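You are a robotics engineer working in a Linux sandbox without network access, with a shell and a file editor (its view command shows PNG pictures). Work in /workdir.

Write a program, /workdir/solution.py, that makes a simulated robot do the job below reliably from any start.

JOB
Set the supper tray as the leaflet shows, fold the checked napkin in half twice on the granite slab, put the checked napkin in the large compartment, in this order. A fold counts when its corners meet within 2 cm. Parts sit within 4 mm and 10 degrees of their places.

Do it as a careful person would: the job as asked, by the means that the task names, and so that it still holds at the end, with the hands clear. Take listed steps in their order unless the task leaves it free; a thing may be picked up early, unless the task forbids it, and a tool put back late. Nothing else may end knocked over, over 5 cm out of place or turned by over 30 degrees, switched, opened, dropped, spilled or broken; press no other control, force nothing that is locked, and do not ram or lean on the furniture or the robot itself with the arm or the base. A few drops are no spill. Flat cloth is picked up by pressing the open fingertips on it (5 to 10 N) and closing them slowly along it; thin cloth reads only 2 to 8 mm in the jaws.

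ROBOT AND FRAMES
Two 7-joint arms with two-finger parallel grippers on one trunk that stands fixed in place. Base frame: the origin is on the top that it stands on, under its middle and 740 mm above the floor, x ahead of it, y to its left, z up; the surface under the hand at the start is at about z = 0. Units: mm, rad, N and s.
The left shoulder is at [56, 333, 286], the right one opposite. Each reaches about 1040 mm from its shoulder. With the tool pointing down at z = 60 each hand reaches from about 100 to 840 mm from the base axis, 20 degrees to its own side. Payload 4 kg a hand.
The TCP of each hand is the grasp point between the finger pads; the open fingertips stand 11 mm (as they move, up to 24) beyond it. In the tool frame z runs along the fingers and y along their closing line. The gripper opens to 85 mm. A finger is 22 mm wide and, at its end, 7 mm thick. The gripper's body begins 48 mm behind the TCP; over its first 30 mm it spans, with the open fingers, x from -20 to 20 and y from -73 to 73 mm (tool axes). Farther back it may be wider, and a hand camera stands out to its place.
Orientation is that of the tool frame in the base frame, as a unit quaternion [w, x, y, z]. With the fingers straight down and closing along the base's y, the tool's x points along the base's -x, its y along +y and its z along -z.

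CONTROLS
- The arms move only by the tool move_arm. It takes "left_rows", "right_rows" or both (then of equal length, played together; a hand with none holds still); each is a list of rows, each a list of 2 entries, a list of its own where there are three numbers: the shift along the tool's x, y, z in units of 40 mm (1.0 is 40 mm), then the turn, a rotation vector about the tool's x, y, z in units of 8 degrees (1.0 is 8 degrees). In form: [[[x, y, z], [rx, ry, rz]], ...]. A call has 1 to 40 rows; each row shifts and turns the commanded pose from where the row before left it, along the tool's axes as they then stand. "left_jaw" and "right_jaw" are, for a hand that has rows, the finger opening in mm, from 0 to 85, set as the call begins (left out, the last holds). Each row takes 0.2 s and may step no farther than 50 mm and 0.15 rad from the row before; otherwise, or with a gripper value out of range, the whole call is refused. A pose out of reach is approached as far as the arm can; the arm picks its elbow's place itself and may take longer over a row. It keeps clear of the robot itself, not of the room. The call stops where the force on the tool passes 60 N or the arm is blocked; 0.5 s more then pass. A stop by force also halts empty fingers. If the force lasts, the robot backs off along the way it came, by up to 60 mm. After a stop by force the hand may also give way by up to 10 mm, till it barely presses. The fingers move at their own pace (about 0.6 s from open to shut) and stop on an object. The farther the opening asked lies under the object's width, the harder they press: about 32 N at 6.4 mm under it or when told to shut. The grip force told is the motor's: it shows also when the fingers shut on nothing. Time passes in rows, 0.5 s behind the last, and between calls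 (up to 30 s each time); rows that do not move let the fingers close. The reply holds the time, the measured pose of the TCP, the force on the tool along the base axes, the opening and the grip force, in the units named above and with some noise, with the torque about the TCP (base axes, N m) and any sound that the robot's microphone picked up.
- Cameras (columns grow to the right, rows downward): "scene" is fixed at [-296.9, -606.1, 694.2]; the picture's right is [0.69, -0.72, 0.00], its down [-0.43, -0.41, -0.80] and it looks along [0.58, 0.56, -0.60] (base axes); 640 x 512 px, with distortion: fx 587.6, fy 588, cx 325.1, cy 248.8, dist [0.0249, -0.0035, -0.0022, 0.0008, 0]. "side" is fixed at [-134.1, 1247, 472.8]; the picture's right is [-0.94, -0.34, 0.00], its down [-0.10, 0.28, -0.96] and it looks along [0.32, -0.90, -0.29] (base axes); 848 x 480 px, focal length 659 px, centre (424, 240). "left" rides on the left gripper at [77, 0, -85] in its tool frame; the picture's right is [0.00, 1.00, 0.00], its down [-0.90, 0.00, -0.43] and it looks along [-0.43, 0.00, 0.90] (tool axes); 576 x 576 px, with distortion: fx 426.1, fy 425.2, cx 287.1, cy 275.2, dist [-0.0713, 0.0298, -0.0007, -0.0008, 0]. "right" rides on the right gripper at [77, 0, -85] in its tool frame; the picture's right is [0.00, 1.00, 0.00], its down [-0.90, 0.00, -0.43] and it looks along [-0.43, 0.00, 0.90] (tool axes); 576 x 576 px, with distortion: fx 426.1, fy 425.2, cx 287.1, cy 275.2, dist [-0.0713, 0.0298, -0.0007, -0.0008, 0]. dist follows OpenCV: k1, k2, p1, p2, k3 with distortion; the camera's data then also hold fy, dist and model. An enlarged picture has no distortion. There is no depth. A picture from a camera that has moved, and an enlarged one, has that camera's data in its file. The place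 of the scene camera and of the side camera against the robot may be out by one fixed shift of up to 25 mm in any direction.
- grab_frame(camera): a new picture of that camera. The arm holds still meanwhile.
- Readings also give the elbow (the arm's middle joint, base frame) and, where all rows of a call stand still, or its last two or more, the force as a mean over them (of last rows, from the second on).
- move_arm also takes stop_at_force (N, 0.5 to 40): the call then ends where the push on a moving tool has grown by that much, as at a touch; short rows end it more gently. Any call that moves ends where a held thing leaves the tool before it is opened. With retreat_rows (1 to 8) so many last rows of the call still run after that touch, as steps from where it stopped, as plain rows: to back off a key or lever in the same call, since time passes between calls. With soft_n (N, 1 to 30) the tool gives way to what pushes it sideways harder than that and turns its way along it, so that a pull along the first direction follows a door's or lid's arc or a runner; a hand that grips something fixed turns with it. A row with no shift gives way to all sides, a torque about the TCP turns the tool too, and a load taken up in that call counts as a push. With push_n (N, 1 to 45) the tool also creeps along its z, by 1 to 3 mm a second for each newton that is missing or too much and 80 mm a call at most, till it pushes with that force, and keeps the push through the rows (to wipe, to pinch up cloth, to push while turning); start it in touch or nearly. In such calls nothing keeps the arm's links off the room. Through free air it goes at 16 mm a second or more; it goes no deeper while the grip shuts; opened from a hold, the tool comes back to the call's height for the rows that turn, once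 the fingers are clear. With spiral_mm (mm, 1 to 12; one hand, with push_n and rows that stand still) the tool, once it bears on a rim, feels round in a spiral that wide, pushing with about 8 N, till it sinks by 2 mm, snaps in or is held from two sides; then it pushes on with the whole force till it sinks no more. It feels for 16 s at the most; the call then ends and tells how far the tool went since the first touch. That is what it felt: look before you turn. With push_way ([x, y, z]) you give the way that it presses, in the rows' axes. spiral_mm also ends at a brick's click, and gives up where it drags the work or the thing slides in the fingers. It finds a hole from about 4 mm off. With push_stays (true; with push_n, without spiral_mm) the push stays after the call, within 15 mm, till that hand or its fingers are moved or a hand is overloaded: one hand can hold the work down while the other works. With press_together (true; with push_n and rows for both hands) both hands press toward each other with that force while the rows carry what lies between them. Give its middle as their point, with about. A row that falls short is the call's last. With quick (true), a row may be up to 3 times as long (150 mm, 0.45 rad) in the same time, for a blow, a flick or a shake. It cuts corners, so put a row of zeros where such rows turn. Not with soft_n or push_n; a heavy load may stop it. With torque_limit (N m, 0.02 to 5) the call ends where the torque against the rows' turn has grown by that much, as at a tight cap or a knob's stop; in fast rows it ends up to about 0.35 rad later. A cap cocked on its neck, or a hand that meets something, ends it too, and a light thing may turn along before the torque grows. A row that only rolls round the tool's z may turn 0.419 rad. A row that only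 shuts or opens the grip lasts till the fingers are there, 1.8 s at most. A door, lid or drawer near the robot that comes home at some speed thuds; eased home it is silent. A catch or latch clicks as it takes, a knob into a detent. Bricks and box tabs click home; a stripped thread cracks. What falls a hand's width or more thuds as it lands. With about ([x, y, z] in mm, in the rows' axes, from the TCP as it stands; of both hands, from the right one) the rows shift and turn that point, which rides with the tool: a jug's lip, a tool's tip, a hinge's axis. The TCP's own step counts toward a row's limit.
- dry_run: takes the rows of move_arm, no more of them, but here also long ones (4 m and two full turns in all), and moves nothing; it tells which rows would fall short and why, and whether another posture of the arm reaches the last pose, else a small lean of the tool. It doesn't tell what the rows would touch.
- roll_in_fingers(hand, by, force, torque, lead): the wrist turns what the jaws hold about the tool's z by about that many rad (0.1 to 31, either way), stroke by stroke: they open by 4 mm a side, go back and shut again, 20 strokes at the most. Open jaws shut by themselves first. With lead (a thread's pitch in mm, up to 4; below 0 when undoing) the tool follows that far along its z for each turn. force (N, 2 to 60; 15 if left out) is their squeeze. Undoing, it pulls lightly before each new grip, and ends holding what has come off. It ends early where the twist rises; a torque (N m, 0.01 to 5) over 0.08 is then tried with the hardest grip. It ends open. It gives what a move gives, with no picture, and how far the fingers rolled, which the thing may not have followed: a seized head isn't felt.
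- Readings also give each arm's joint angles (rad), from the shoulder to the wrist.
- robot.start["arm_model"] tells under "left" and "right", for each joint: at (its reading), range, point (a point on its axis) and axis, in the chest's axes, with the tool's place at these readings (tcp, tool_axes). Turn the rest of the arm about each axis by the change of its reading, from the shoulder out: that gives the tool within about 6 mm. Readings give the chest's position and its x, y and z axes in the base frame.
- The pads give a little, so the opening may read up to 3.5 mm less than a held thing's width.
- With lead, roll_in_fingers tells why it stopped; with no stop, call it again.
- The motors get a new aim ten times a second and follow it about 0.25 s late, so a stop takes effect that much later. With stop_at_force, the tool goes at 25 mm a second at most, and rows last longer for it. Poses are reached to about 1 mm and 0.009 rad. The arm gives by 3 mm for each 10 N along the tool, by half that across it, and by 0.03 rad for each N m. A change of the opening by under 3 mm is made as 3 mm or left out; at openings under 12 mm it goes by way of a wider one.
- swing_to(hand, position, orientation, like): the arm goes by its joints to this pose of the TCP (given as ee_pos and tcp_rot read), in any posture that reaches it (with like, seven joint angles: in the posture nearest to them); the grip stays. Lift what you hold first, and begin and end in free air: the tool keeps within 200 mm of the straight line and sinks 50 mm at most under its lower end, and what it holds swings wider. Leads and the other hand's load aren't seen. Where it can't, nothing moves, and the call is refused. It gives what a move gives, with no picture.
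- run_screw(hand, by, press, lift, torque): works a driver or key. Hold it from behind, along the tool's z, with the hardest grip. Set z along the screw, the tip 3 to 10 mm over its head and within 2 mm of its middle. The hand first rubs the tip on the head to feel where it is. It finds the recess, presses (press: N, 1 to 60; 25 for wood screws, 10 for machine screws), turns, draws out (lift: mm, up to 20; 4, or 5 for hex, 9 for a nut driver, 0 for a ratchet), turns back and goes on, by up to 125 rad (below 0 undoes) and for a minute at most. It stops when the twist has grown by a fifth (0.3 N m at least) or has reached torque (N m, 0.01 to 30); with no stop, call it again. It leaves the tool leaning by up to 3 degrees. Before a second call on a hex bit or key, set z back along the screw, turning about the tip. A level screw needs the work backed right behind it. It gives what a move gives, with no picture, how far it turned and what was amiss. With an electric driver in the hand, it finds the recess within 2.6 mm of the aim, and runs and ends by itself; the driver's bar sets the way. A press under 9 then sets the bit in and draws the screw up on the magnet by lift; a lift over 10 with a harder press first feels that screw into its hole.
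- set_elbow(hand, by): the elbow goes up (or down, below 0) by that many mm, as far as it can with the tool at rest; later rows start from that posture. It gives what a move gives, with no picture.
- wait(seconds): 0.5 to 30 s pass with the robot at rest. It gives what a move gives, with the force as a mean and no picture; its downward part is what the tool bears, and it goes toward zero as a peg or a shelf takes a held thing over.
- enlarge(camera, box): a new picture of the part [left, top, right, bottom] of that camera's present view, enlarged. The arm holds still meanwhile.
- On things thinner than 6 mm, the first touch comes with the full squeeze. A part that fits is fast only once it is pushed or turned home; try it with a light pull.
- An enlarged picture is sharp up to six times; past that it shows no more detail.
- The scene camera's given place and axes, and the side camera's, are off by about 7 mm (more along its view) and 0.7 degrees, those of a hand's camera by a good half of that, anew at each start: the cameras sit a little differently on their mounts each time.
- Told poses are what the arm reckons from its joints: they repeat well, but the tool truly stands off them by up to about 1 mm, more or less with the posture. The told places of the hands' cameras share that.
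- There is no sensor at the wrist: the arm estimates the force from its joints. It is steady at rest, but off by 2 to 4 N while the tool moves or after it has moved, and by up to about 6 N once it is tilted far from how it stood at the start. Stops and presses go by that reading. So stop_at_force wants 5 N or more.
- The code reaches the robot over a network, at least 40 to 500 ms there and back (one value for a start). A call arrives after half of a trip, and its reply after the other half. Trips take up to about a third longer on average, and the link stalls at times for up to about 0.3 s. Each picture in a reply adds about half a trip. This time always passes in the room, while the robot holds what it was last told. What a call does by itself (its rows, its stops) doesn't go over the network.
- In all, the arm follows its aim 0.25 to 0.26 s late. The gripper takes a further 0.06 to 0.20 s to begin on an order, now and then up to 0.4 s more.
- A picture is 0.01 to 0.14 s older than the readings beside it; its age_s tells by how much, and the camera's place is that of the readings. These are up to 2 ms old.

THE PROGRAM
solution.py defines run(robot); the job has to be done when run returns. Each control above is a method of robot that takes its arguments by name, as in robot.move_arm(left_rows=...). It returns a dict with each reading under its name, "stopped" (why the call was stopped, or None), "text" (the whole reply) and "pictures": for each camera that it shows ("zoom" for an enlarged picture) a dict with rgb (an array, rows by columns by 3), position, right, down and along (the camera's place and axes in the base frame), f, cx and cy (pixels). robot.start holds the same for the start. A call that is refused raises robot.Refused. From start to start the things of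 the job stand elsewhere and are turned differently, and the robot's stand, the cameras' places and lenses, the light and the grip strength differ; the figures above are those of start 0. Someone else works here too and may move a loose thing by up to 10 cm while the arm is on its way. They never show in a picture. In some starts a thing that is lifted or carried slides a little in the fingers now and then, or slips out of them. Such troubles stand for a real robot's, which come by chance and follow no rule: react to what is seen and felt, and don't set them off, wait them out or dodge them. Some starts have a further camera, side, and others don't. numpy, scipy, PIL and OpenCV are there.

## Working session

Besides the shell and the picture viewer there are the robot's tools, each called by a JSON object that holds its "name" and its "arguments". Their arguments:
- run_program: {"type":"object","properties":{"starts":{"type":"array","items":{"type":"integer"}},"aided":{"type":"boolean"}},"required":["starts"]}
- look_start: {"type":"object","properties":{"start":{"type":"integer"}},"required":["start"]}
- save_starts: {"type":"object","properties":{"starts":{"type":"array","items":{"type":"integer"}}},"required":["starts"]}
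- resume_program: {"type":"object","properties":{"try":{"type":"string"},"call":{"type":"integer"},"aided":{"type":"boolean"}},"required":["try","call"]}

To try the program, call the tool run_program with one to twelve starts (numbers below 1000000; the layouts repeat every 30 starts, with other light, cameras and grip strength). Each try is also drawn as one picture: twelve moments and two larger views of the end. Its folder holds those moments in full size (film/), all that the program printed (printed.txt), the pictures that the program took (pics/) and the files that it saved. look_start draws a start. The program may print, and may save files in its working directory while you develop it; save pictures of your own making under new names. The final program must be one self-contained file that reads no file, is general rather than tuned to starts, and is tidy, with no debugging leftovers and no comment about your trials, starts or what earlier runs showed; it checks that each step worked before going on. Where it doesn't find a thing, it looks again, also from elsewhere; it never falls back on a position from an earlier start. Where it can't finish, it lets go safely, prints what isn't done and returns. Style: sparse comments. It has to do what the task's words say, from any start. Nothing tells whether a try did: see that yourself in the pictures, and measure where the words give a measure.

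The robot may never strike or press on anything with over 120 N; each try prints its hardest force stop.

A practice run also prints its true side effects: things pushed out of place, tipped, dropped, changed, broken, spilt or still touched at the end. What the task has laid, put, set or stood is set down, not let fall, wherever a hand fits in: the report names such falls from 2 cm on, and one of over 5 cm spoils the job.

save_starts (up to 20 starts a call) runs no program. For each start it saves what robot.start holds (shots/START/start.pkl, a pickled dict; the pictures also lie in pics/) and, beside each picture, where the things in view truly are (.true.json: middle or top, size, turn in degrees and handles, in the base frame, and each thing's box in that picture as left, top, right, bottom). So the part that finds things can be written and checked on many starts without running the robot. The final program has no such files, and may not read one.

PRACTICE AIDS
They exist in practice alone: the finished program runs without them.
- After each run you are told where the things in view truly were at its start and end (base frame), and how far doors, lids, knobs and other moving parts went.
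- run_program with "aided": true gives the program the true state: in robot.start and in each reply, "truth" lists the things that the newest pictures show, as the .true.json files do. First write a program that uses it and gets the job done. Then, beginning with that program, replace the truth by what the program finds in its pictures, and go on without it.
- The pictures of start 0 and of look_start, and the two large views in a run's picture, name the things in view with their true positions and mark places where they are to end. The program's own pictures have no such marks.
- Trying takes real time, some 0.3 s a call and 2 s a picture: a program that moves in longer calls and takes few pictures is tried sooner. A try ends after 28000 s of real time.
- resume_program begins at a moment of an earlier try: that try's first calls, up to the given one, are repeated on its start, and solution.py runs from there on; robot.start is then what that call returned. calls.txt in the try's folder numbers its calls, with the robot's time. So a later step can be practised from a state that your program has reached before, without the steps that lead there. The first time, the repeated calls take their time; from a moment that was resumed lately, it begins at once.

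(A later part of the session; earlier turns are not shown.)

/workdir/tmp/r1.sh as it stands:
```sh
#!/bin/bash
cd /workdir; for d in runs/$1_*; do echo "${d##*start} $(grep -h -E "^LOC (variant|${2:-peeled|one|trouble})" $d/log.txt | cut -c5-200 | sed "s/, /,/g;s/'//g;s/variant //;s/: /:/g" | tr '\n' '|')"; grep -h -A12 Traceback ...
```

{"name": "run_program", "arguments": {"starts": [12240,12241,12243,12263,12272,12276,12274,12277,12309,12305,12313,12311], "aided": true}}

```text
start 12240: the program ran to its end; ended at 214 s after 80 calls; force stops 0; side effects: none; picture: runs/049_start12240/film.png
truly, at the start (base frame, mm): soup cup middle [277.0, 378.0, 34.0], turned -109.0 degrees; soup cup cover middle [344.0, 318.0, 17.0], turned -93.0 degrees; salt pot middle [447.0, 454.0, 27.0], turned 125.0 degrees; pepper pot middle [530.0, 531.0, 27.0], turned -140.0 degrees; relish dish middle [460.0, 334.0, 16.0], turned -91.0 degrees; beech soup spoon middle [193.0, 418.0, 7.0], turned -59.0 degrees; checked napkin middle [371.0, -241.0, 8.0], its own corners [[209.0, -69.0, 9.0], [202.0, -392.0, 9.0], [525.0, -406.0, 9.0], [532.0, -82.0, 9.0]], 100% lying open; granite slab top [371.0, -240.0, 8.0], turned -91.0 degrees; large compartment top [301.0, 161.0, 6.0], turned -91.0 degrees; supper tray middle [357.0, 130.0, 9.0], turned -91.0 degrees; leaflet middle [646.0, 176.0, 133.0], turned -91.0 degrees
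truly, at the end (base frame, mm): soup cup middle [277.0, 378.0, 34.0], turned -109.0 degrees; soup cup cover middle [344.0, 318.0, 17.0], turned -93.0 degrees; salt pot middle [447.0, 454.0, 27.0], turned 125.0 degrees; pepper pot middle [530.0, 531.0, 27.0], turned -140.0 degrees; relish dish middle [460.0, 334.0, 16.0], turned -91.0 degrees; beech soup spoon middle [193.0, 418.0, 7.0], turned -59.0 degrees; checked napkin middle [294.0, 168.0, 10.0], its own corners [[375.0, 86.0, 9.0], [372.0, 90.0, 8.0], [375.0, 96.0, 7.0], [373.0, 103.0, 7.0]], 28% lying open; granite slab top [371.0, -240.0, 8.0], turned -91.0 degrees; large compartment top [301.0, 161.0, 6.0], turned -91.0 degrees; supper tray middle [357.0, 130.0, 9.0], turned -91.0 degrees; leaflet middle [646.0, 176.0, 133.0], turned -91.0 degrees

start 12241: the program ran to its end; ended at 212 s after 86 calls; force stops 0; side effects: none; picture: runs/049_start12241/film.png
truly, at the start (base frame, mm): soup cup middle [119.0, -215.0, 34.0], turned -61.0 degrees; soup cup cover middle [304.0, -238.0, 17.0], turned -103.0 degrees; salt pot middle [503.0, -54.0, 27.0], turned 155.0 degrees; pepper pot middle [505.0, -152.0, 27.0], turned -71.0 degrees; relish dish middle [434.0, -202.0, 16.0], turned -82.0 degrees; beech soup spoon middle [233.0, -122.0, 7.0], turned -121.0 degrees; checked napkin middle [371.0, -806.0, 8.0], its own corners [[209.0, -634.0, 9.0], [202.0, -958.0, 9.0], [525.0, -972.0, 9.0], [532.0, -648.0, 9.0]], 100% lying open; granite slab top [371.0, -806.0, 8.0], turned -91.0 degrees; large compartment top [301.0, -404.0, 6.0], turned -91.0 degrees; empanada middle [422.0, 59.0, 23.0], turned -88.0 degrees; supper tray middle [357.0, -435.0, 9.0], turned -91.0 degrees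; empanada middle [340.0, 60.0, 23.0], turned -97.0 degrees; leaflet middle [646.0, -390.0, 133.0], turned -91.0 degrees; walnut board middle [340.0, 60.0, 6.0], turned -91.0 degrees; empanada middle [258.0, 61.0, 23.0], turned -86.0 degrees; white pizza box inner wall middle [352.0, 198.0, 2.0], turned to 0.0 degrees (shut 90.0, open 0.0)
truly, at the end (base frame, mm): soup cup middle [119.0, -215.0, 34.0], turned -61.0 degrees; soup cup cover middle [304.0, -238.0, 17.0], turned -103.0 degrees; salt pot middle [503.0, -54.0, 27.0], turned 155.0 degrees; pepper pot middle [505.0, -152.0, 27.0], turned -71.0 degrees; relish dish middle [434.0, -202.0, 16.0], turned -82.0 degrees; beech soup spoon middle [233.0, -122.0, 7.0], turned -121.0 degrees; checked napkin middle [289.0, -393.0, 10.0], its own corners [[198.0, -470.0, 14.0], [227.0, -473.0, 9.0], [226.0, -471.0, 9.0], [210.0, -467.0, 7.0]], 29% lying open; granite slab top [371.0, -806.0, 8.0], turned -91.0 degrees; large compartment top [301.0, -404.0, 6.0], turned -91.0 degrees; supper tray middle [357.0, -435.0, 9.0], turned -91.0 degrees; leaflet middle [646.0, -390.0, 133.0], turned -91.0 degrees
truly, parts that move: white pizza box inner wall turns from 90 (shut) to 0 (open) degrees: 0 at the start, 0 to 0 on the way, 0 at the end

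start 12243: the program ran to its end; ended at 132 s after 53 calls; force stops 0; side effects: none; picture: runs/049_start12243/film.png
truly, at the start (base frame, mm): soup cup middle [98.0, -72.0, 34.0], turned -141.0 degrees; soup cup cover middle [260.0, -11.0, 17.0], turned -125.0 degrees; salt pot middle [429.0, 120.0, 27.0], turned 133.0 degrees; pepper pot middle [475.0, 150.0, 27.0], turned -144.0 degrees; relish dish middle [401.0, -43.0, 16.0], turned -117.0 degrees; beech soup spoon middle [228.0, 78.0, 7.0], turned -80.0 degrees; checked napkin middle [371.0, -594.0, 8.0], its own corners [[209.0, -422.0, 9.0], [202.0, -746.0, 9.0], [525.0, -759.0, 9.0], [532.0, -436.0, 9.0]], 100% lying open; granite slab top [371.0, -593.0, 8.0], turned -91.0 degrees; large compartment top [301.0, -192.0, 6.0], turned -91.0 degrees; leaflet middle [646.0, -178.0, 133.0], turned -91.0 degrees; supper tray middle [357.0, -223.0, 9.0], turned -91.0 degrees; empanada middle [422.0, 271.0, 23.0], turned -88.0 degrees
truly, at the end (base frame, mm): soup cup middle [98.0, -72.0, 34.0], turned -141.0 degrees; soup cup cover middle [260.0, -11.0, 17.0], turned -125.0 degrees; salt pot middle [429.0, 120.0, 27.0], turned 133.0 degrees; pepper pot middle [475.0, 150.0, 27.0], turned -144.0 degrees; relish dish middle [401.0, -43.0, 16.0], turned -117.0 degrees; beech soup spoon middle [228.0, 78.0, 7.0], turned -80.0 degrees; checked napkin middle [414.0, -664.0, 13.0], its own corners [[479.0, -769.0, 9.0], [487.0, -734.0, 10.0], [482.0, -735.0, 11.0], [482.0, -753.0, 9.0]], 29% lying open; granite slab top [371.0, -593.0, 8.0], turned -91.0 degrees; large compartment top [301.0, -192.0, 6.0], turned -91.0 degrees
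truly, parts that move: white pizza box back wall turns from 90 (shut) to 0 (open) degrees: -0 at the start, -0 to -0 on the way, -0 at the end; white pizza box lid turns from 90 (shut) to 0 (open) degrees: 0 at the start, 0 to 0 on the way, 0 at the end; white pizza box lid flap turns from 90 (shut) to 0 (open) degrees: 0 at the start, 0 to 0 on the way, 0 at the end; white pizza box right back ear turns from 90 (shut) to 0 (open) degrees: 0 at the start, 0 to 0 on the way, 0 at the end; white pizza box right lid wing turns from 90 (shut) to 0 (open) degrees: 0 at the start, 0 to 0 on the way, 0 at the end; white pizza box right side turns from 90 (shut) to 0 (open) degrees: 0 at the start, 0 to 0 on the way, 0 at the end

start 12263: the program ran to its end; ended at 190 s after 83 calls; force stops 0; side effects: none; picture: runs/049_start12263/film.png
truly, at the start (base frame, mm): soup cup middle [100.0, 68.0, 34.0], turned -82.0 degrees; soup cup cover middle [263.0, 34.0, 17.0], turned -61.0 degrees; salt pot middle [514.0, 137.0, 27.0], turned 87.0 degrees; pepper pot middle [450.0, 173.0, 27.0], turned 61.0 degrees; relish dish middle [419.0, 83.0, 16.0], turned -73.0 degrees; beech soup spoon middle [273.0, 144.0, 7.0], turned -67.0 degrees; checked napkin middle [371.0, -524.0, 8.0], its own corners [[209.0, -352.0, 9.0], [202.0, -675.0, 9.0], [525.0, -689.0, 9.0], [532.0, -365.0, 9.0]], 100% lying open; granite slab top [371.0, -523.0, 8.0], turned -91.0 degrees; large compartment top [301.0, -122.0, 6.0], turned -91.0 degrees; supper tray middle [357.0, -152.0, 9.0], turned -91.0 degrees; leaflet middle [646.0, -107.0, 133.0], turned -91.0 degrees
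truly, at the end (base frame, mm): soup cup middle [100.0, 68.0, 34.0], turned -82.0 degrees; soup cup cover middle [263.0, 34.0, 17.0], turned -61.0 degrees; salt pot middle [514.0, 137.0, 27.0], turned 87.0 degrees; pepper pot middle [450.0, 173.0, 27.0], turned 61.0 degrees; relish dish middle [419.0, 83.0, 16.0], turned -73.0 degrees; beech soup spoon middle [273.0, 144.0, 7.0], turned -67.0 degrees; checked napkin middle [304.0, -108.0, 9.0], its own corners [[364.0, -198.0, 8.0], [361.0, -195.0, 8.0], [379.0, -192.0, 8.0], [386.0, -179.0, 7.0]], 29% lying open; granite slab top [371.0, -523.0, 8.0], turned -91.0 degrees; large compartment top [301.0, -122.0, 6.0], turned -91.0 degrees; supper tray middle [357.0, -152.0, 9.0], turned -91.0 degrees; leaflet middle [646.0, -107.0, 133.0], turned -91.0 degrees

start 12272: the program ran to its end; ended at 210 s after 87 calls; force stops 0; side effects: none; picture: runs/049_start12272/film.png
truly, at the start (base frame, mm): soup cup middle [270.0, 428.0, 34.0], turned -118.0 degrees; soup cup cover middle [388.0, 401.0, 17.0], turned -88.0 degrees; salt pot middle [488.0, 572.0, 27.0], turned 119.0 degrees; pepper pot middle [584.0, 579.0, 27.0], turned -162.0 degrees; relish dish middle [500.0, 486.0, 16.0], turned -52.0 degrees; beech soup spoon middle [170.0, 454.0, 7.0], turned -52.0 degrees; checked napkin middle [371.0, -170.0, 8.0], its own corners [[209.0, 2.0, 9.0], [202.0, -322.0, 9.0], [525.0, -335.0, 9.0], [532.0, -12.0, 9.0]], 100% lying open; granite slab top [371.0, -169.0, 8.0], turned -91.0 degrees; large compartment top [301.0, 232.0, 6.0], turned -91.0 degrees; supper tray middle [357.0, 201.0, 9.0], turned -91.0 degrees; empanada middle [422.0, 695.0, 23.0], turned -88.0 degrees; empanada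 middle [340.0, 696.0, 23.0], turned -97.0 degrees; leaflet middle [646.0, 247.0, 133.0], turned -91.0 degrees; walnut board middle [340.0, 696.0, 6.0], turned -91.0 degrees; empanada middle [258.0, 698.0, 23.0], turned -86.0 degrees
truly, at the end (base frame, mm): soup cup middle [270.0, 428.0, 34.0], turned -118.0 degrees; soup cup cover middle [388.0, 401.0, 17.0], turned -88.0 degrees; salt pot middle [488.0, 572.0, 27.0], turned 119.0 degrees; pepper pot middle [584.0, 579.0, 27.0], turned -162.0 degrees; relish dish middle [500.0, 486.0, 16.0], turned -52.0 degrees; beech soup spoon middle [170.0, 454.0, 7.0], turned -52.0 degrees; checked napkin middle [305.0, 239.0, 10.0], its own corners [[383.0, 152.0, 8.0], [378.0, 154.0, 7.0], [376.0, 161.0, 7.0], [378.0, 170.0, 7.0]], 28% lying open; granite slab top [371.0, -169.0, 8.0], turned -91.0 degrees; large compartment top [301.0, 232.0, 6.0], turned -91.0 degrees; supper tray middle [357.0, 201.0, 9.0], turned -91.0 degrees; leaflet middle [646.0, 247.0, 133.0], turned -91.0 degrees; empanada middle [258.0, 698.0, 23.0], turned -86.0 degrees

start 12276: the program ran to its end; ended at 199 s after 79 calls; force stops 0; side effects: none; picture: runs/049_start12276/film.png
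truly, at the start (base frame, mm): soup cup middle [106.0, -219.0, 34.0], turned -32.0 degrees; soup cup cover middle [248.0, -190.0, 17.0], turned -114.0 degrees; salt pot middle [501.0, -48.0, 27.0], turned 130.0 degrees; pepper pot middle [455.0, -117.0, 27.0], turned -36.0 degrees; relish dish middle [396.0, -270.0, 16.0], turned -95.0 degrees; beech soup spoon middle [216.0, -116.0, 7.0], turned -87.0 degrees; checked napkin middle [371.0, -806.0, 8.0], its own corners [[209.0, -634.0, 9.0], [202.0, -958.0, 9.0], [525.0, -972.0, 9.0], [532.0, -648.0, 9.0]], 100% lying open; granite slab top [371.0, -806.0, 8.0], turned -91.0 degrees; large compartment top [301.0, -404.0, 6.0], turned -91.0 degrees; empanada middle [422.0, 59.0, 23.0], turned -88.0 degrees; supper tray middle [357.0, -435.0, 9.0], turned -91.0 degrees; empanada middle [340.0, 60.0, 23.0], turned -97.0 degrees; walnut board middle [340.0, 60.0, 6.0], turned -91.0 degrees; leaflet middle [646.0, -390.0, 133.0], turned -91.0 degrees; empanada middle [258.0, 61.0, 23.0], turned -86.0 degrees; white pizza box inner wall middle [352.0, 198.0, 2.0], turned to 0.0 degrees (shut 90.0, open 0.0)
truly, at the end (base frame, mm): soup cup middle [106.0, -219.0, 34.0], turned -32.0 degrees; soup cup cover middle [248.0, -190.0, 17.0], turned -114.0 degrees; salt pot middle [501.0, -48.0, 27.0], turned 130.0 degrees; pepper pot middle [455.0, -117.0, 27.0], turned -36.0 degrees; relish dish middle [396.0, -270.0, 16.0], turned -95.0 degrees; beech soup spoon middle [216.0, -116.0, 7.0], turned -87.0 degrees; checked napkin middle [302.0, -394.0, 10.0], its own corners [[227.0, -480.0, 8.0], [224.0, -471.0, 8.0], [225.0, -467.0, 9.0], [236.0, -470.0, 7.0]], 28% lying open; granite slab top [371.0, -806.0, 8.0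], turned -91.0 degrees; large compartment top [301.0, -404.0, 6.0], turned -91.0 degrees; supper tray middle [357.0, -435.0, 9.0], turned -91.0 degrees; leaflet middle [646.0, -390.0, 133.0], turned -91.0 degrees
truly, parts that move: white pizza box inner wall turns from 90 (shut) to 0 (open) degrees: 0 at the start, 0 to 0 on the way, 0 at the end; white pizza box left lid wing turns from 90 (shut) to 0 (open) degrees: 0 at the start, 0 to 0 on the way, 0 at the end; white pizza box lid turns from 90 (shut) to 0 (open) degrees: 0 at the start, 0 to 0 on the way, 0 at the end; white pizza box right lid wing turns from 90 (shut) to 0 (open) degrees: 0 at the start, 0 to 0 on the way, 0 at the end; white pizza box back wall turns from 90 (shut) to 0 (open) degrees: -0 at the start, -0 to -0 on the way, -0 at the end; white pizza box right back ear turns from 90 (shut) to 0 (open) degrees: 0 at the start, 0 to 0 on the way, 0 at the end

start 12274: the program ran to its end; ended at 146 s after 60 calls; force stops 0; side effects: none; picture: runs/049_start12274/film.png
truly, at the start (base frame, mm): soup cup middle [143.0, 6.0, 34.0], turned -72.0 degrees; soup cup cover middle [373.0, -22.0, 17.0], turned -105.0 degrees; salt pot middle [442.0, 121.0, 27.0], turned -176.0 degrees; pepper pot middle [480.0, 65.0, 27.0], turned 71.0 degrees; relish dish middle [505.0, 169.0, 16.0], turned 58.0 degrees; beech soup spoon middle [283.0, 100.0, 7.0], turned -77.0 degrees; checked napkin middle [371.0, -594.0, 8.0], its own corners [[209.0, -422.0, 9.0], [202.0, -746.0, 9.0], [525.0, -759.0, 9.0], [532.0, -436.0, 9.0]], 100% lying open; granite slab top [371.0, -593.0, 8.0], turned -91.0 degrees; large compartment top [301.0, -192.0, 6.0], turned -91.0 degrees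; supper tray middle [357.0, -223.0, 9.0], turned -91.0 degrees; leaflet middle [646.0, -178.0, 133.0], turned -91.0 degrees; empanada middle [422.0, 271.0, 23.0], turned -88.0 degrees; empanada middle [340.0, 272.0, 23.0], turned -97.0 degrees; walnut board middle [340.0, 272.0, 6.0], turned -91.0 degrees; empanada middle [258.0, 273.0, 23.0], turned -86.0 degrees
truly, at the end (base frame, mm): soup cup middle [143.0, 6.0, 34.0], turned -72.0 degrees; soup cup cover middle [373.0, -22.0, 17.0], turned -105.0 degrees; salt pot middle [442.0, 121.0, 27.0], turned -176.0 degrees; pepper pot middle [480.0, 65.0, 27.0], turned 71.0 degrees; relish dish middle [505.0, 169.0, 16.0], turned 58.0 degrees; beech soup spoon middle [283.0, 100.0, 7.0], turned -77.0 degrees; checked napkin middle [408.0, -642.0, 12.0], its own corners [[488.0, -725.0, 9.0], [442.0, -661.0, 10.0], [480.0, -720.0, 10.0], [489.0, -706.0, 9.0]], 28% lying open; granite slab top [371.0, -593.0, 8.0], turned -91.0 degrees; large compartment top [301.0, -192.0, 6.0], turned -91.0 degrees
truly, parts that move: white pizza box back wall turns from 90 (shut) to 0 (open) degrees: -0 at the start, -0 to -0 on the way, -0 at the end; white pizza box left side turns from 90 (shut) to 0 (open) degrees: 0 at the start, 0 to 0 on the way, 0 at the end; white pizza box lid turns from 90 (shut) to 0 (open) degrees: 0 at the start, 0 to 0 on the way, 0 at the end; white pizza box right back ear turns from 90 (shut) to 0 (open) degrees: 0 at the start, 0 to 0 on the way, 0 at the end; white pizza box right side turns from 90 (shut) to 0 (open) degrees: 0 at the start, 0 to 0 on the way, 0 at the end; white pizza box left front ear turns from 90 (shut) to 0 (open) degrees: -0 at the start, -0 to -0 on the way, -0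 at the end

start 12277: the program ran to its end; ended at 185 s after 78 calls; force stops 0; side effects: none; picture: runs/049_start12277/film.png
truly, at the start (base frame, mm): soup cup middle [195.0, 393.0, 34.0], turned -91.0 degrees; soup cup cover middle [359.0, 448.0, 17.0], turned -61.0 degrees; salt pot middle [471.0, 526.0, 27.0], turned -104.0 degrees; pepper pot middle [545.0, 609.0, 27.0], turned -119.0 degrees; relish dish middle [511.0, 457.0, 16.0], turned -95.0 degrees; beech soup spoon middle [264.0, 553.0, 7.0], turned -97.0 degrees; checked napkin middle [407.0, -135.0, 8.0], its own corners [[244.0, 37.0, 9.0], [237.0, -286.0, 9.0], [560.0, -300.0, 9.0], [567.0, 24.0, 9.0]], 100% lying open; granite slab top [406.0, -134.0, 8.0], turned -91.0 degrees; large compartment top [336.0, 267.0, 6.0], turned -91.0 degrees; empanada middle [457.0, 730.0, 23.0], turned -88.0 degrees; supper tray middle [392.0, 236.0, 9.0], turned -91.0 degrees; empanada middle [375.0, 732.0, 23.0], turned -97.0 degrees; walnut board middle [375.0, 732.0, 6.0], turned -91.0 degrees; empanada middle [293.0, 733.0, 23.0], turned -86.0 degrees; white pizza box inner wall middle [387.0, 870.0, 2.0], turned to 0.0 degrees (shut 90.0, open 0.0); leaflet middle [682.0, 282.0, 133.0], turned -91.0 degrees
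truly, at the end (base frame, mm): soup cup middle [195.0, 393.0, 34.0], turned -91.0 degrees; soup cup cover middle [359.0, 448.0, 17.0], turned -61.0 degrees; salt pot middle [471.0, 526.0, 27.0], turned -104.0 degrees; pepper pot middle [545.0, 609.0, 27.0], turned -119.0 degrees; relish dish middle [511.0, 457.0, 16.0], turned -95.0 degrees; beech soup spoon middle [264.0, 553.0, 7.0], turned -97.0 degrees; checked napkin middle [338.0, 272.0, 10.0], its own corners [[418.0, 187.0, 7.0], [413.0, 192.0, 7.0], [410.0, 195.0, 7.0], [415.0, 207.0, 7.0]], 27% lying open; granite slab top [406.0, -134.0, 8.0], turned -91.0 degrees; large compartment top [336.0, 267.0, 6.0], turned -91.0 degrees; supper tray middle [392.0, 236.0, 9.0], turned -91.0 degrees; leaflet middle [682.0, 282.0, 133.0], turned -91.0 degrees
truly, parts that move: white pizza box inner wall turns from 90 (shut) to 0 (open) degrees: 0 at the start, 0 to 0 on the way, 0 at the end

start 12309: the program ran to its end; ended at 223 s after 86 calls; force stops 0; side effects: none; picture: runs/049_start12309/film.png
truly, at the start (base frame, mm): soup cup middle [107.0, -208.0, 34.0], turned 19.0 degrees; soup cup cover middle [346.0, -248.0, 17.0], turned -91.0 degrees; salt pot middle [568.0, -109.0, 27.0], turned 78.0 degrees; pepper pot middle [482.0, -127.0, 27.0], turned -70.0 degrees; relish dish middle [422.0, -176.0, 16.0], turned -74.0 degrees; beech soup spoon middle [200.0, -110.0, 7.0], turned 21.0 degrees; checked napkin middle [371.0, -806.0, 8.0], its own corners [[209.0, -634.0, 9.0], [202.0, -958.0, 9.0], [525.0, -972.0, 9.0], [532.0, -648.0, 9.0]], 100% lying open; granite slab top [371.0, -806.0, 8.0], turned -91.0 degrees; large compartment top [301.0, -404.0, 6.0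], turned -91.0 degrees; supper tray middle [357.0, -435.0, 9.0], turned -91.0 degrees; leaflet middle [650.0, -391.0, 133.0], turned -91.0 degrees; empanada middle [422.0, 59.0, 23.0], turned -88.0 degrees; empanada middle [340.0, 60.0, 23.0], turned -97.0 degrees; walnut board middle [340.0, 60.0, 6.0], turned -91.0 degrees; white pizza box right front ear middle [468.0, 249.0, 2.0], turned to -0.0 degrees (shut 90.0, open 0.0); empanada middle [258.0, 61.0, 23.0], turned -86.0 degrees
truly, at the end (base frame, mm): soup cup middle [107.0, -208.0, 34.0], turned 19.0 degrees; soup cup cover middle [346.0, -248.0, 17.0], turned -91.0 degrees; salt pot middle [568.0, -109.0, 27.0], turned 78.0 degrees; pepper pot middle [482.0, -127.0, 27.0], turned -70.0 degrees; relish dish middle [422.0, -176.0, 16.0], turned -74.0 degrees; beech soup spoon middle [200.0, -110.0, 7.0], turned 21.0 degrees; checked napkin middle [296.0, -379.0, 14.0], its own corners [[205.0, -466.0, 7.0], [232.0, -474.0, 7.0], [234.0, -466.0, 8.0], [218.0, -349.0, 8.0]], 29% lying open; granite slab top [371.0, -806.0, 8.0], turned -91.0 degrees; large compartment top [301.0, -404.0, 6.0], turned -91.0 degrees; supper tray middle [357.0, -435.0, 9.0], turned -91.0 degrees; leaflet middle [650.0, -391.0, 133.0], turned -91.0 degrees
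truly, parts that move: white pizza box right front ear turns from 90 (shut) to 0 (open) degrees: -0 at the start, -0 to -0 on the way, -0 at the end; white pizza box lid flap turns from 90 (shut) to 0 (open) degrees: 0 at the start, 0 to 0 on the way, 0 at the end; white pizza box left lid wing turns from 90 (shut) to 0 (open) degrees: 0 at the start, 0 to 0 on the way, 0 at the end; white pizza box lid turns from 90 (shut) to 0 (open) degrees: 0 at the start, 0 to 0 on the way, 0 at the end; white pizza box left back ear turns from 90 (shut) to 0 (open) degrees: 0 at the start, 0 to 0 on the way, 0 at the end; white pizza box back wall turns from 90 (shut) to 0 (open) degrees: -0 at the start, -0 to -0 on the way, -0 at the end

start 12305: the program ran to its end; ended at 212 s after 93 calls; force stops 0; side effects: none; picture: runs/049_start12305/film.png
truly, at the start (base frame, mm): soup cup middle [110.0, -59.0, 34.0], turned 23.0 degrees; soup cup cover middle [252.0, 16.0, 17.0], turned -70.0 degrees; salt pot middle [445.0, 111.0, 27.0], turned 111.0 degrees; pepper pot middle [484.0, 57.0, 27.0], turned -123.0 degrees; relish dish middle [511.0, 169.0, 16.0], turned 139.0 degrees; beech soup spoon middle [249.0, 84.0, 7.0], turned -122.0 degrees; checked napkin middle [371.0, -594.0, 8.0], its own corners [[209.0, -422.0, 9.0], [202.0, -746.0, 9.0], [525.0, -759.0, 9.0], [532.0, -436.0, 9.0]], 100% lying open; granite slab top [371.0, -593.0, 8.0], turned -91.0 degrees; large compartment top [301.0, -192.0, 6.0], turned -91.0 degrees; leaflet middle [646.0, -178.0, 133.0], turned -91.0 degrees; supper tray middle [357.0, -223.0, 9.0], turned -91.0 degrees
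truly, at the end (base frame, mm): soup cup middle [110.0, -59.0, 34.0], turned 23.0 degrees; soup cup cover middle [252.0, 16.0, 17.0], turned -70.0 degrees; salt pot middle [445.0, 111.0, 27.0], turned 111.0 degrees; pepper pot middle [484.0, 57.0, 27.0], turned -123.0 degrees; relish dish middle [511.0, 169.0, 16.0], turned 139.0 degrees; beech soup spoon middle [249.0, 84.0, 7.0], turned -122.0 degrees; checked napkin middle [282.0, -184.0, 11.0], its own corners [[204.0, -274.0, 7.0], [234.0, -274.0, 8.0], [231.0, -270.0, 9.0], [214.0, -266.0, 7.0]], 28% lying open; granite slab top [371.0, -593.0, 8.0], turned -91.0 degrees; large compartment top [301.0, -192.0, 6.0], turned -91.0 degrees; supper tray middle [357.0, -223.0, 9.0], turned -91.0 degrees; leaflet middle [646.0, -178.0, 133.0], turned -91.0 degrees
truly, parts that move: white pizza box back wall turns from 90 (shut) to 0 (open) degrees: -0 at the start, -0 to -0 on the way, -0 at the end; white pizza box lid turns from 90 (shut) to 0 (open) degrees: 0 at the start, 0 to 0 on the way, 0 at the end; white pizza box right back ear turns from 90 (shut) to 0 (open) degrees: 0 at the start, 0 to 0 on the way, 0 at the end; white pizza box right lid wing turns from 90 (shut) to 0 (open) degrees: 0 at the start, 0 to 0 on the way, 0 at the end; white pizza box right side turns from 90 (shut) to 0 (open) degrees: 0 at the start, 0 to 0 on the way, 0 at the end; white pizza box lid flap turns from 90 (shut) to 0 (open) degrees: 0 at the start, 0 to 0 on the way, 0 at the end

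start 12313: the program ran to its end; ended at 203 s after 101 calls; force stops 0; side effects: none; picture: runs/049_start12313/film.png
truly, at the start (base frame, mm): soup cup middle [270.0, 349.0, 34.0], turned -82.0 degrees; soup cup cover middle [416.0, 380.0, 17.0], turned -92.0 degrees; salt pot middle [472.0, 497.0, 27.0], turned 49.0 degrees; pepper pot middle [510.0, 434.0, 27.0], turned -59.0 degrees; relish dish middle [536.0, 542.0, 16.0], turned -54.0 degrees; beech soup spoon middle [328.0, 483.0, 7.0], turned -88.0 degrees; checked napkin middle [407.0, -205.0, 8.0], its own corners [[244.0, -33.0, 9.0], [237.0, -357.0, 9.0], [560.0, -370.0, 9.0], [567.0, -47.0, 9.0]], 100% lying open; granite slab top [406.0, -205.0, 8.0], turned -91.0 degrees; large compartment top [336.0, 197.0, 6.0], turned -91.0 degrees; supper tray middle [392.0, 166.0, 9.0], turned -91.0 degrees; empanada middle [457.0, 660.0, 23.0], turned -88.0 degrees; empanada middle [375.0, 661.0, 23.0], turned -97.0 degrees; walnut board middle [375.0, 661.0, 6.0], turned -91.0 degrees; empanada middle [293.0, 662.0, 23.0], turned -86.0 degrees; leaflet middle [682.0, 233.0, 133.0], turned -91.0 degrees; white pizza box inner wall middle [387.0, 799.0, 2.0], turned to 0.0 degrees (shut 90.0, open 0.0)
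truly, at the end (base frame, mm): soup cup middle [270.0, 349.0, 34.0], turned -82.0 degrees; soup cup cover middle [416.0, 380.0, 17.0], turned -92.0 degrees; salt pot middle [472.0, 497.0, 27.0], turned 49.0 degrees; pepper pot middle [510.0, 434.0, 27.0], turned -59.0 degrees; relish dish middle [536.0, 542.0, 16.0], turned -54.0 degrees; beech soup spoon middle [328.0, 483.0, 7.0], turned -88.0 degrees; checked napkin middle [342.0, 208.0, 13.0], its own corners [[410.0, 129.0, 8.0], [407.0, 129.0, 8.0], [413.0, 131.0, 7.0], [415.0, 139.0, 7.0]], 26% lying open; large compartment top [336.0, 197.0, 6.0], turned -91.0 degrees; supper tray middle [392.0, 166.0, 9.0], turned -91.0 degrees; leaflet middle [682.0, 233.0, 133.0], turned -91.0 degrees
truly, parts that move: white pizza box inner wall turns from 90 (shut) to 0 (open) degrees: 0 at the start, 0 to 0 on the way, 0 at the end

start 12311: the program ran to its end; ended at 185 s after 82 calls; force stops 0; side effects: none; picture: runs/049_start12311/film.png
truly, at the start (base frame, mm): soup cup middle [253.0, 339.0, 34.0], turned -119.0 degrees; soup cup cover middle [339.0, 319.0, 17.0], turned -109.0 degrees; salt pot middle [505.0, 434.0, 27.0], turned -8.0 degrees; pepper pot middle [489.0, 507.0, 27.0], turned -145.0 degrees; relish dish middle [418.0, 375.0, 16.0], turned -66.0 degrees; beech soup spoon middle [153.0, 444.0, 7.0], turned -118.0 degrees; checked napkin middle [371.0, -241.0, 8.0], its own corners [[209.0, -69.0, 9.0], [202.0, -392.0, 9.0], [525.0, -406.0, 9.0], [532.0, -82.0, 9.0]], 100% lying open; granite slab top [371.0, -240.0, 8.0], turned -91.0 degrees; large compartment top [301.0, 161.0, 6.0], turned -91.0 degrees; empanada middle [258.0, 627.0, 23.0], turned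 -86.0 degrees; empanada middle [340.0, 626.0, 23.0], turned -97.0 degrees; walnut board middle [340.0, 626.0, 6.0], turned -91.0 degrees; empanada middle [422.0, 624.0, 23.0], turned -88.0 degrees; supper tray middle [357.0, 130.0, 9.0], turned -91.0 degrees; white pizza box inner wall middle [352.0, 764.0, 2.0], turned to 0.0 degrees (shut 90.0, open 0.0); white pizza box wall top middle [352.0, 791.0, 2.0], turned to -0.0 degrees (shut 90.0, open 0.0)
truly, at the end (base frame, mm): soup cup middle [253.0, 339.0, 34.0], turned -119.0 degrees; soup cup cover middle [339.0, 319.0, 17.0], turned -109.0 degrees; salt pot middle [505.0, 434.0, 27.0], turned -8.0 degrees; pepper pot middle [489.0, 507.0, 27.0], turned -145.0 degrees; relish dish middle [418.0, 375.0, 16.0], turned -66.0 degrees; beech soup spoon middle [153.0, 444.0, 7.0], turned -118.0 degrees; checked napkin middle [305.0, 178.0, 9.0], its own corners [[380.0, 97.0, 9.0], [374.0, 100.0, 8.0], [380.0, 99.0, 7.0], [382.0, 104.0, 7.0]], 27% lying open; granite slab top [371.0, -240.0, 8.0], turned -91.0 degrees; large compartment top [301.0, 161.0, 6.0], turned -91.0 degrees; supper tray middle [357.0, 130.0, 9.0], turned -91.0 degrees; leaflet middle [646.0, 176.0, 133.0], turned -91.0 degrees
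truly, parts that move: white pizza box inner wall turns from 90 (shut) to 0 (open) degrees: 0 at the start, 0 to 0 on the way, 0 at the end; white pizza box wall top turns from 90 (shut) to 0 (open) degrees: -0 at the start, -0 to -0 on the way, -0 at the end
```

```bash
cd /workdir; bash tmp/r1.sh 049 'shut[23]|one|two|end|trouble|stopped|dbg'; python tmp/tagm.py 049 6 250 'one,two,end'
```

```text
12240 0 {}|one [-2,5] [2,5] t26 {size:[161,318]}|shut2 [9,4] [5,-2] t32 {gap:2.0,eased:0.0}|two [-3,5] [-9,-1] [-15,1] sp 15 t35 {size:[157,161]}|shut3 [1,-6] [5,-1] [8,-5] sp 9 t45 {gap:3.3,eased:np.float64(0.0)}|end [4,-3] [10,0] [17,-2] sp 17 t30 {off:[-6,7],size:[160,160]}|
12241 1 {}|one [-1,4] [11,1] t27 {size:[319,158]}|shut2 [6,0] [1,-10] t29 {gap:2.0,eased:0.45}|two [3,1] [-5,-30] [-4,-18] sp 32 t44 {size:[170,155]}|shut3 [-4,-2] [-5,31] [-4,17] sp 33 t45 {gap:3.2,eased:np.float64(0.23)}|end [1,-2] [-28,1] [-16,4] sp 29 t40 {off:[-12,11],size:[170,159]}|
12243 3 {}|one [0,1] [15,-1] t27 {size:[318,158]}|stopped stopped in row 2 (right hand):the held thing left the tool; the commanded pose is now the measured one|shut2 [3,1] [-1,-15] t29 {gap:2.1,eased:0.4}|two [5,1] [-3,-34] [0,-18] sp 36 t40 {size:[172,159]}|
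12263 23 {}|one [-2,11] [-8,9] t25 {size:[160,320]}|shut2 [13,2] [9,7] t31 {gap:2.0,eased:0.0}|two [-6,2] [-11,-16] [-22,-22] sp 31 t29 {size:[168,160]}|shut3 [1,-4] [-1,13] [7,19] sp 24 t47 {gap:3.2,eased:np.float64(0.0)}|end [3,-3] [6,15] [19,22] sp 30 t28 {off:[1,11],size:[162,166]}|
12272 2 {a2:80,phi2:0,phi:29}|one [-5,6] [-2,5] t25 {size:[319,161]}|shut2 [6,6] [5,2] t33 {gap:1.9,eased:0.0}|two [1,7] [-7,6] [-14,4] sp 15 t32 {size:[157,157]}|shut3 [2,-5] [6,-6] [12,-5] sp 13 t46 {gap:3.2,eased:np.float64(0.0)}|end [2,-5] [9,-7] [18,-5] sp 19 t28 {off:[5,7],size:[160,157]}|
12274 4 {a2:80,phi2:0,phi:29}|one [0,-1] [18,-2] t27 {size:[319,158]}|stopped stopped in row 2 (right hand):the held thing left the tool; the commanded pose is now the measured one|shut2 [1,2] [-1,-19] t30 {gap:2.0,eased:0.4}|two [-39,58] [8,-5] [9,14] sp 79 t34 {size:[161,158]}|
12276 6 {a2:80,phi2:0,phi:29}|one [0,4] [9,2] t27 {size:[321,157]}|shut2 [4,1] [2,-9] t27 {gap:2.0,eased:0.4}|two [2,0] [9,-3] [4,7] sp 11 t44 {size:[159,159]}|shut3 [-3,-1] [-10,2] [-8,-10] sp 13 t44 {gap:2.7,eased:np.float64(0.22)}|end [-1,-4] [2,-13] [11,-3] sp 13 t42 {off:[1,9],size:[160,162]}|
12277 7 {a2:80,phi2:0,phi:29}|one [-3,8] [-6,8] t25 {size:[160,320]}|shut2 [8,6] [8,6] t31 {gap:2.1,eased:0.0}|two [-6,5] [-10,6] [-19,-1] sp 19 t34 {size:[155,156]}|shut3 [5,-5] [6,-8] [12,-3] sp 12 t48 {gap:2.7,eased:np.float64(0.0)}|end [5,-5] [8,-8] [20,-3] sp 20 t30 {off:[1,4],size:[157,157]}|
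12305 5 {a2:52,phi2:28,last:5}|one [0,4] [8,3] t27 {size:[158,320]}|shut2 [8,0] [3,-8] t29 {gap:2.2,eased:0.4}|two [5,1] [-5,-30] [-6,-20] sp 33 t45 {size:[169,156]}|shut3 [-4,-3] [-5,29] [-4,15] sp 32 t46 {gap:2.9,eased:np.float64(0.22)}|end [3,-4] [-27,-4] [-17,4] sp 30 t42 {off:[-19,8],size:[166,167]}|
12309 9 {a2:52,phi2:28,last:5}|one [3,7] [9,4] t27 {size:[320,158]}|shut2 [5,-4] [3,-9] t28 {gap:2.1,eased:0.6}|two [0,-2] [-11,-31] [-13,-20] sp 33 t46 {size:[169,156]}|stopped stopped in row 2 (right hand):the held thing left the tool; the commanded pose is now the measured one|shut3 [-9,1] [-11,31] [-14,24] sp 33 t45 {gap:2.9,eased:np.float64(0.23)}|end [-2,-8] [-29,0] [-18,117] sp 126 t40 {off:[-6,24],size:[170,173]}|
12311 11 {a2:52,phi2:28,last:5}|one [-4,7] [-1,6] t26 {size:[160,318]}|shut2 [12,5] [6,1] t31 {gap:2.0,eased:0.6}|two [-3,5] [-3,-1] [-10,-4] sp 11 t31 {size:[162,157]}|shut3 [0,-7] [-1,-2] [2,2] sp 9 t40 {gap:2.8,eased:np.float64(0.0)}|end [3,-6] [2,0] [7,2] sp 9 t29 {off:[4,15],size:[155,161]}|
12313 13 {a2:52,phi2:28,last:5}|one [-3,8] [-4,7] t25 {size:[160,319]}|shut2 [13,3] [7,3] t31 {gap:2.0,eased:0.6}|two [-2,2] [-6,-6] [-13,-10] sp 16 t31 {size:[157,163]}|shut3 [-1,-5] [0,2] [3,5] sp 11 t43 {gap:3.1,eased:np.float64(0.0)}|end [0,-3] [2,3] [10,5] sp 13 t31 {off:[6,10],size:[156,156]}|
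```

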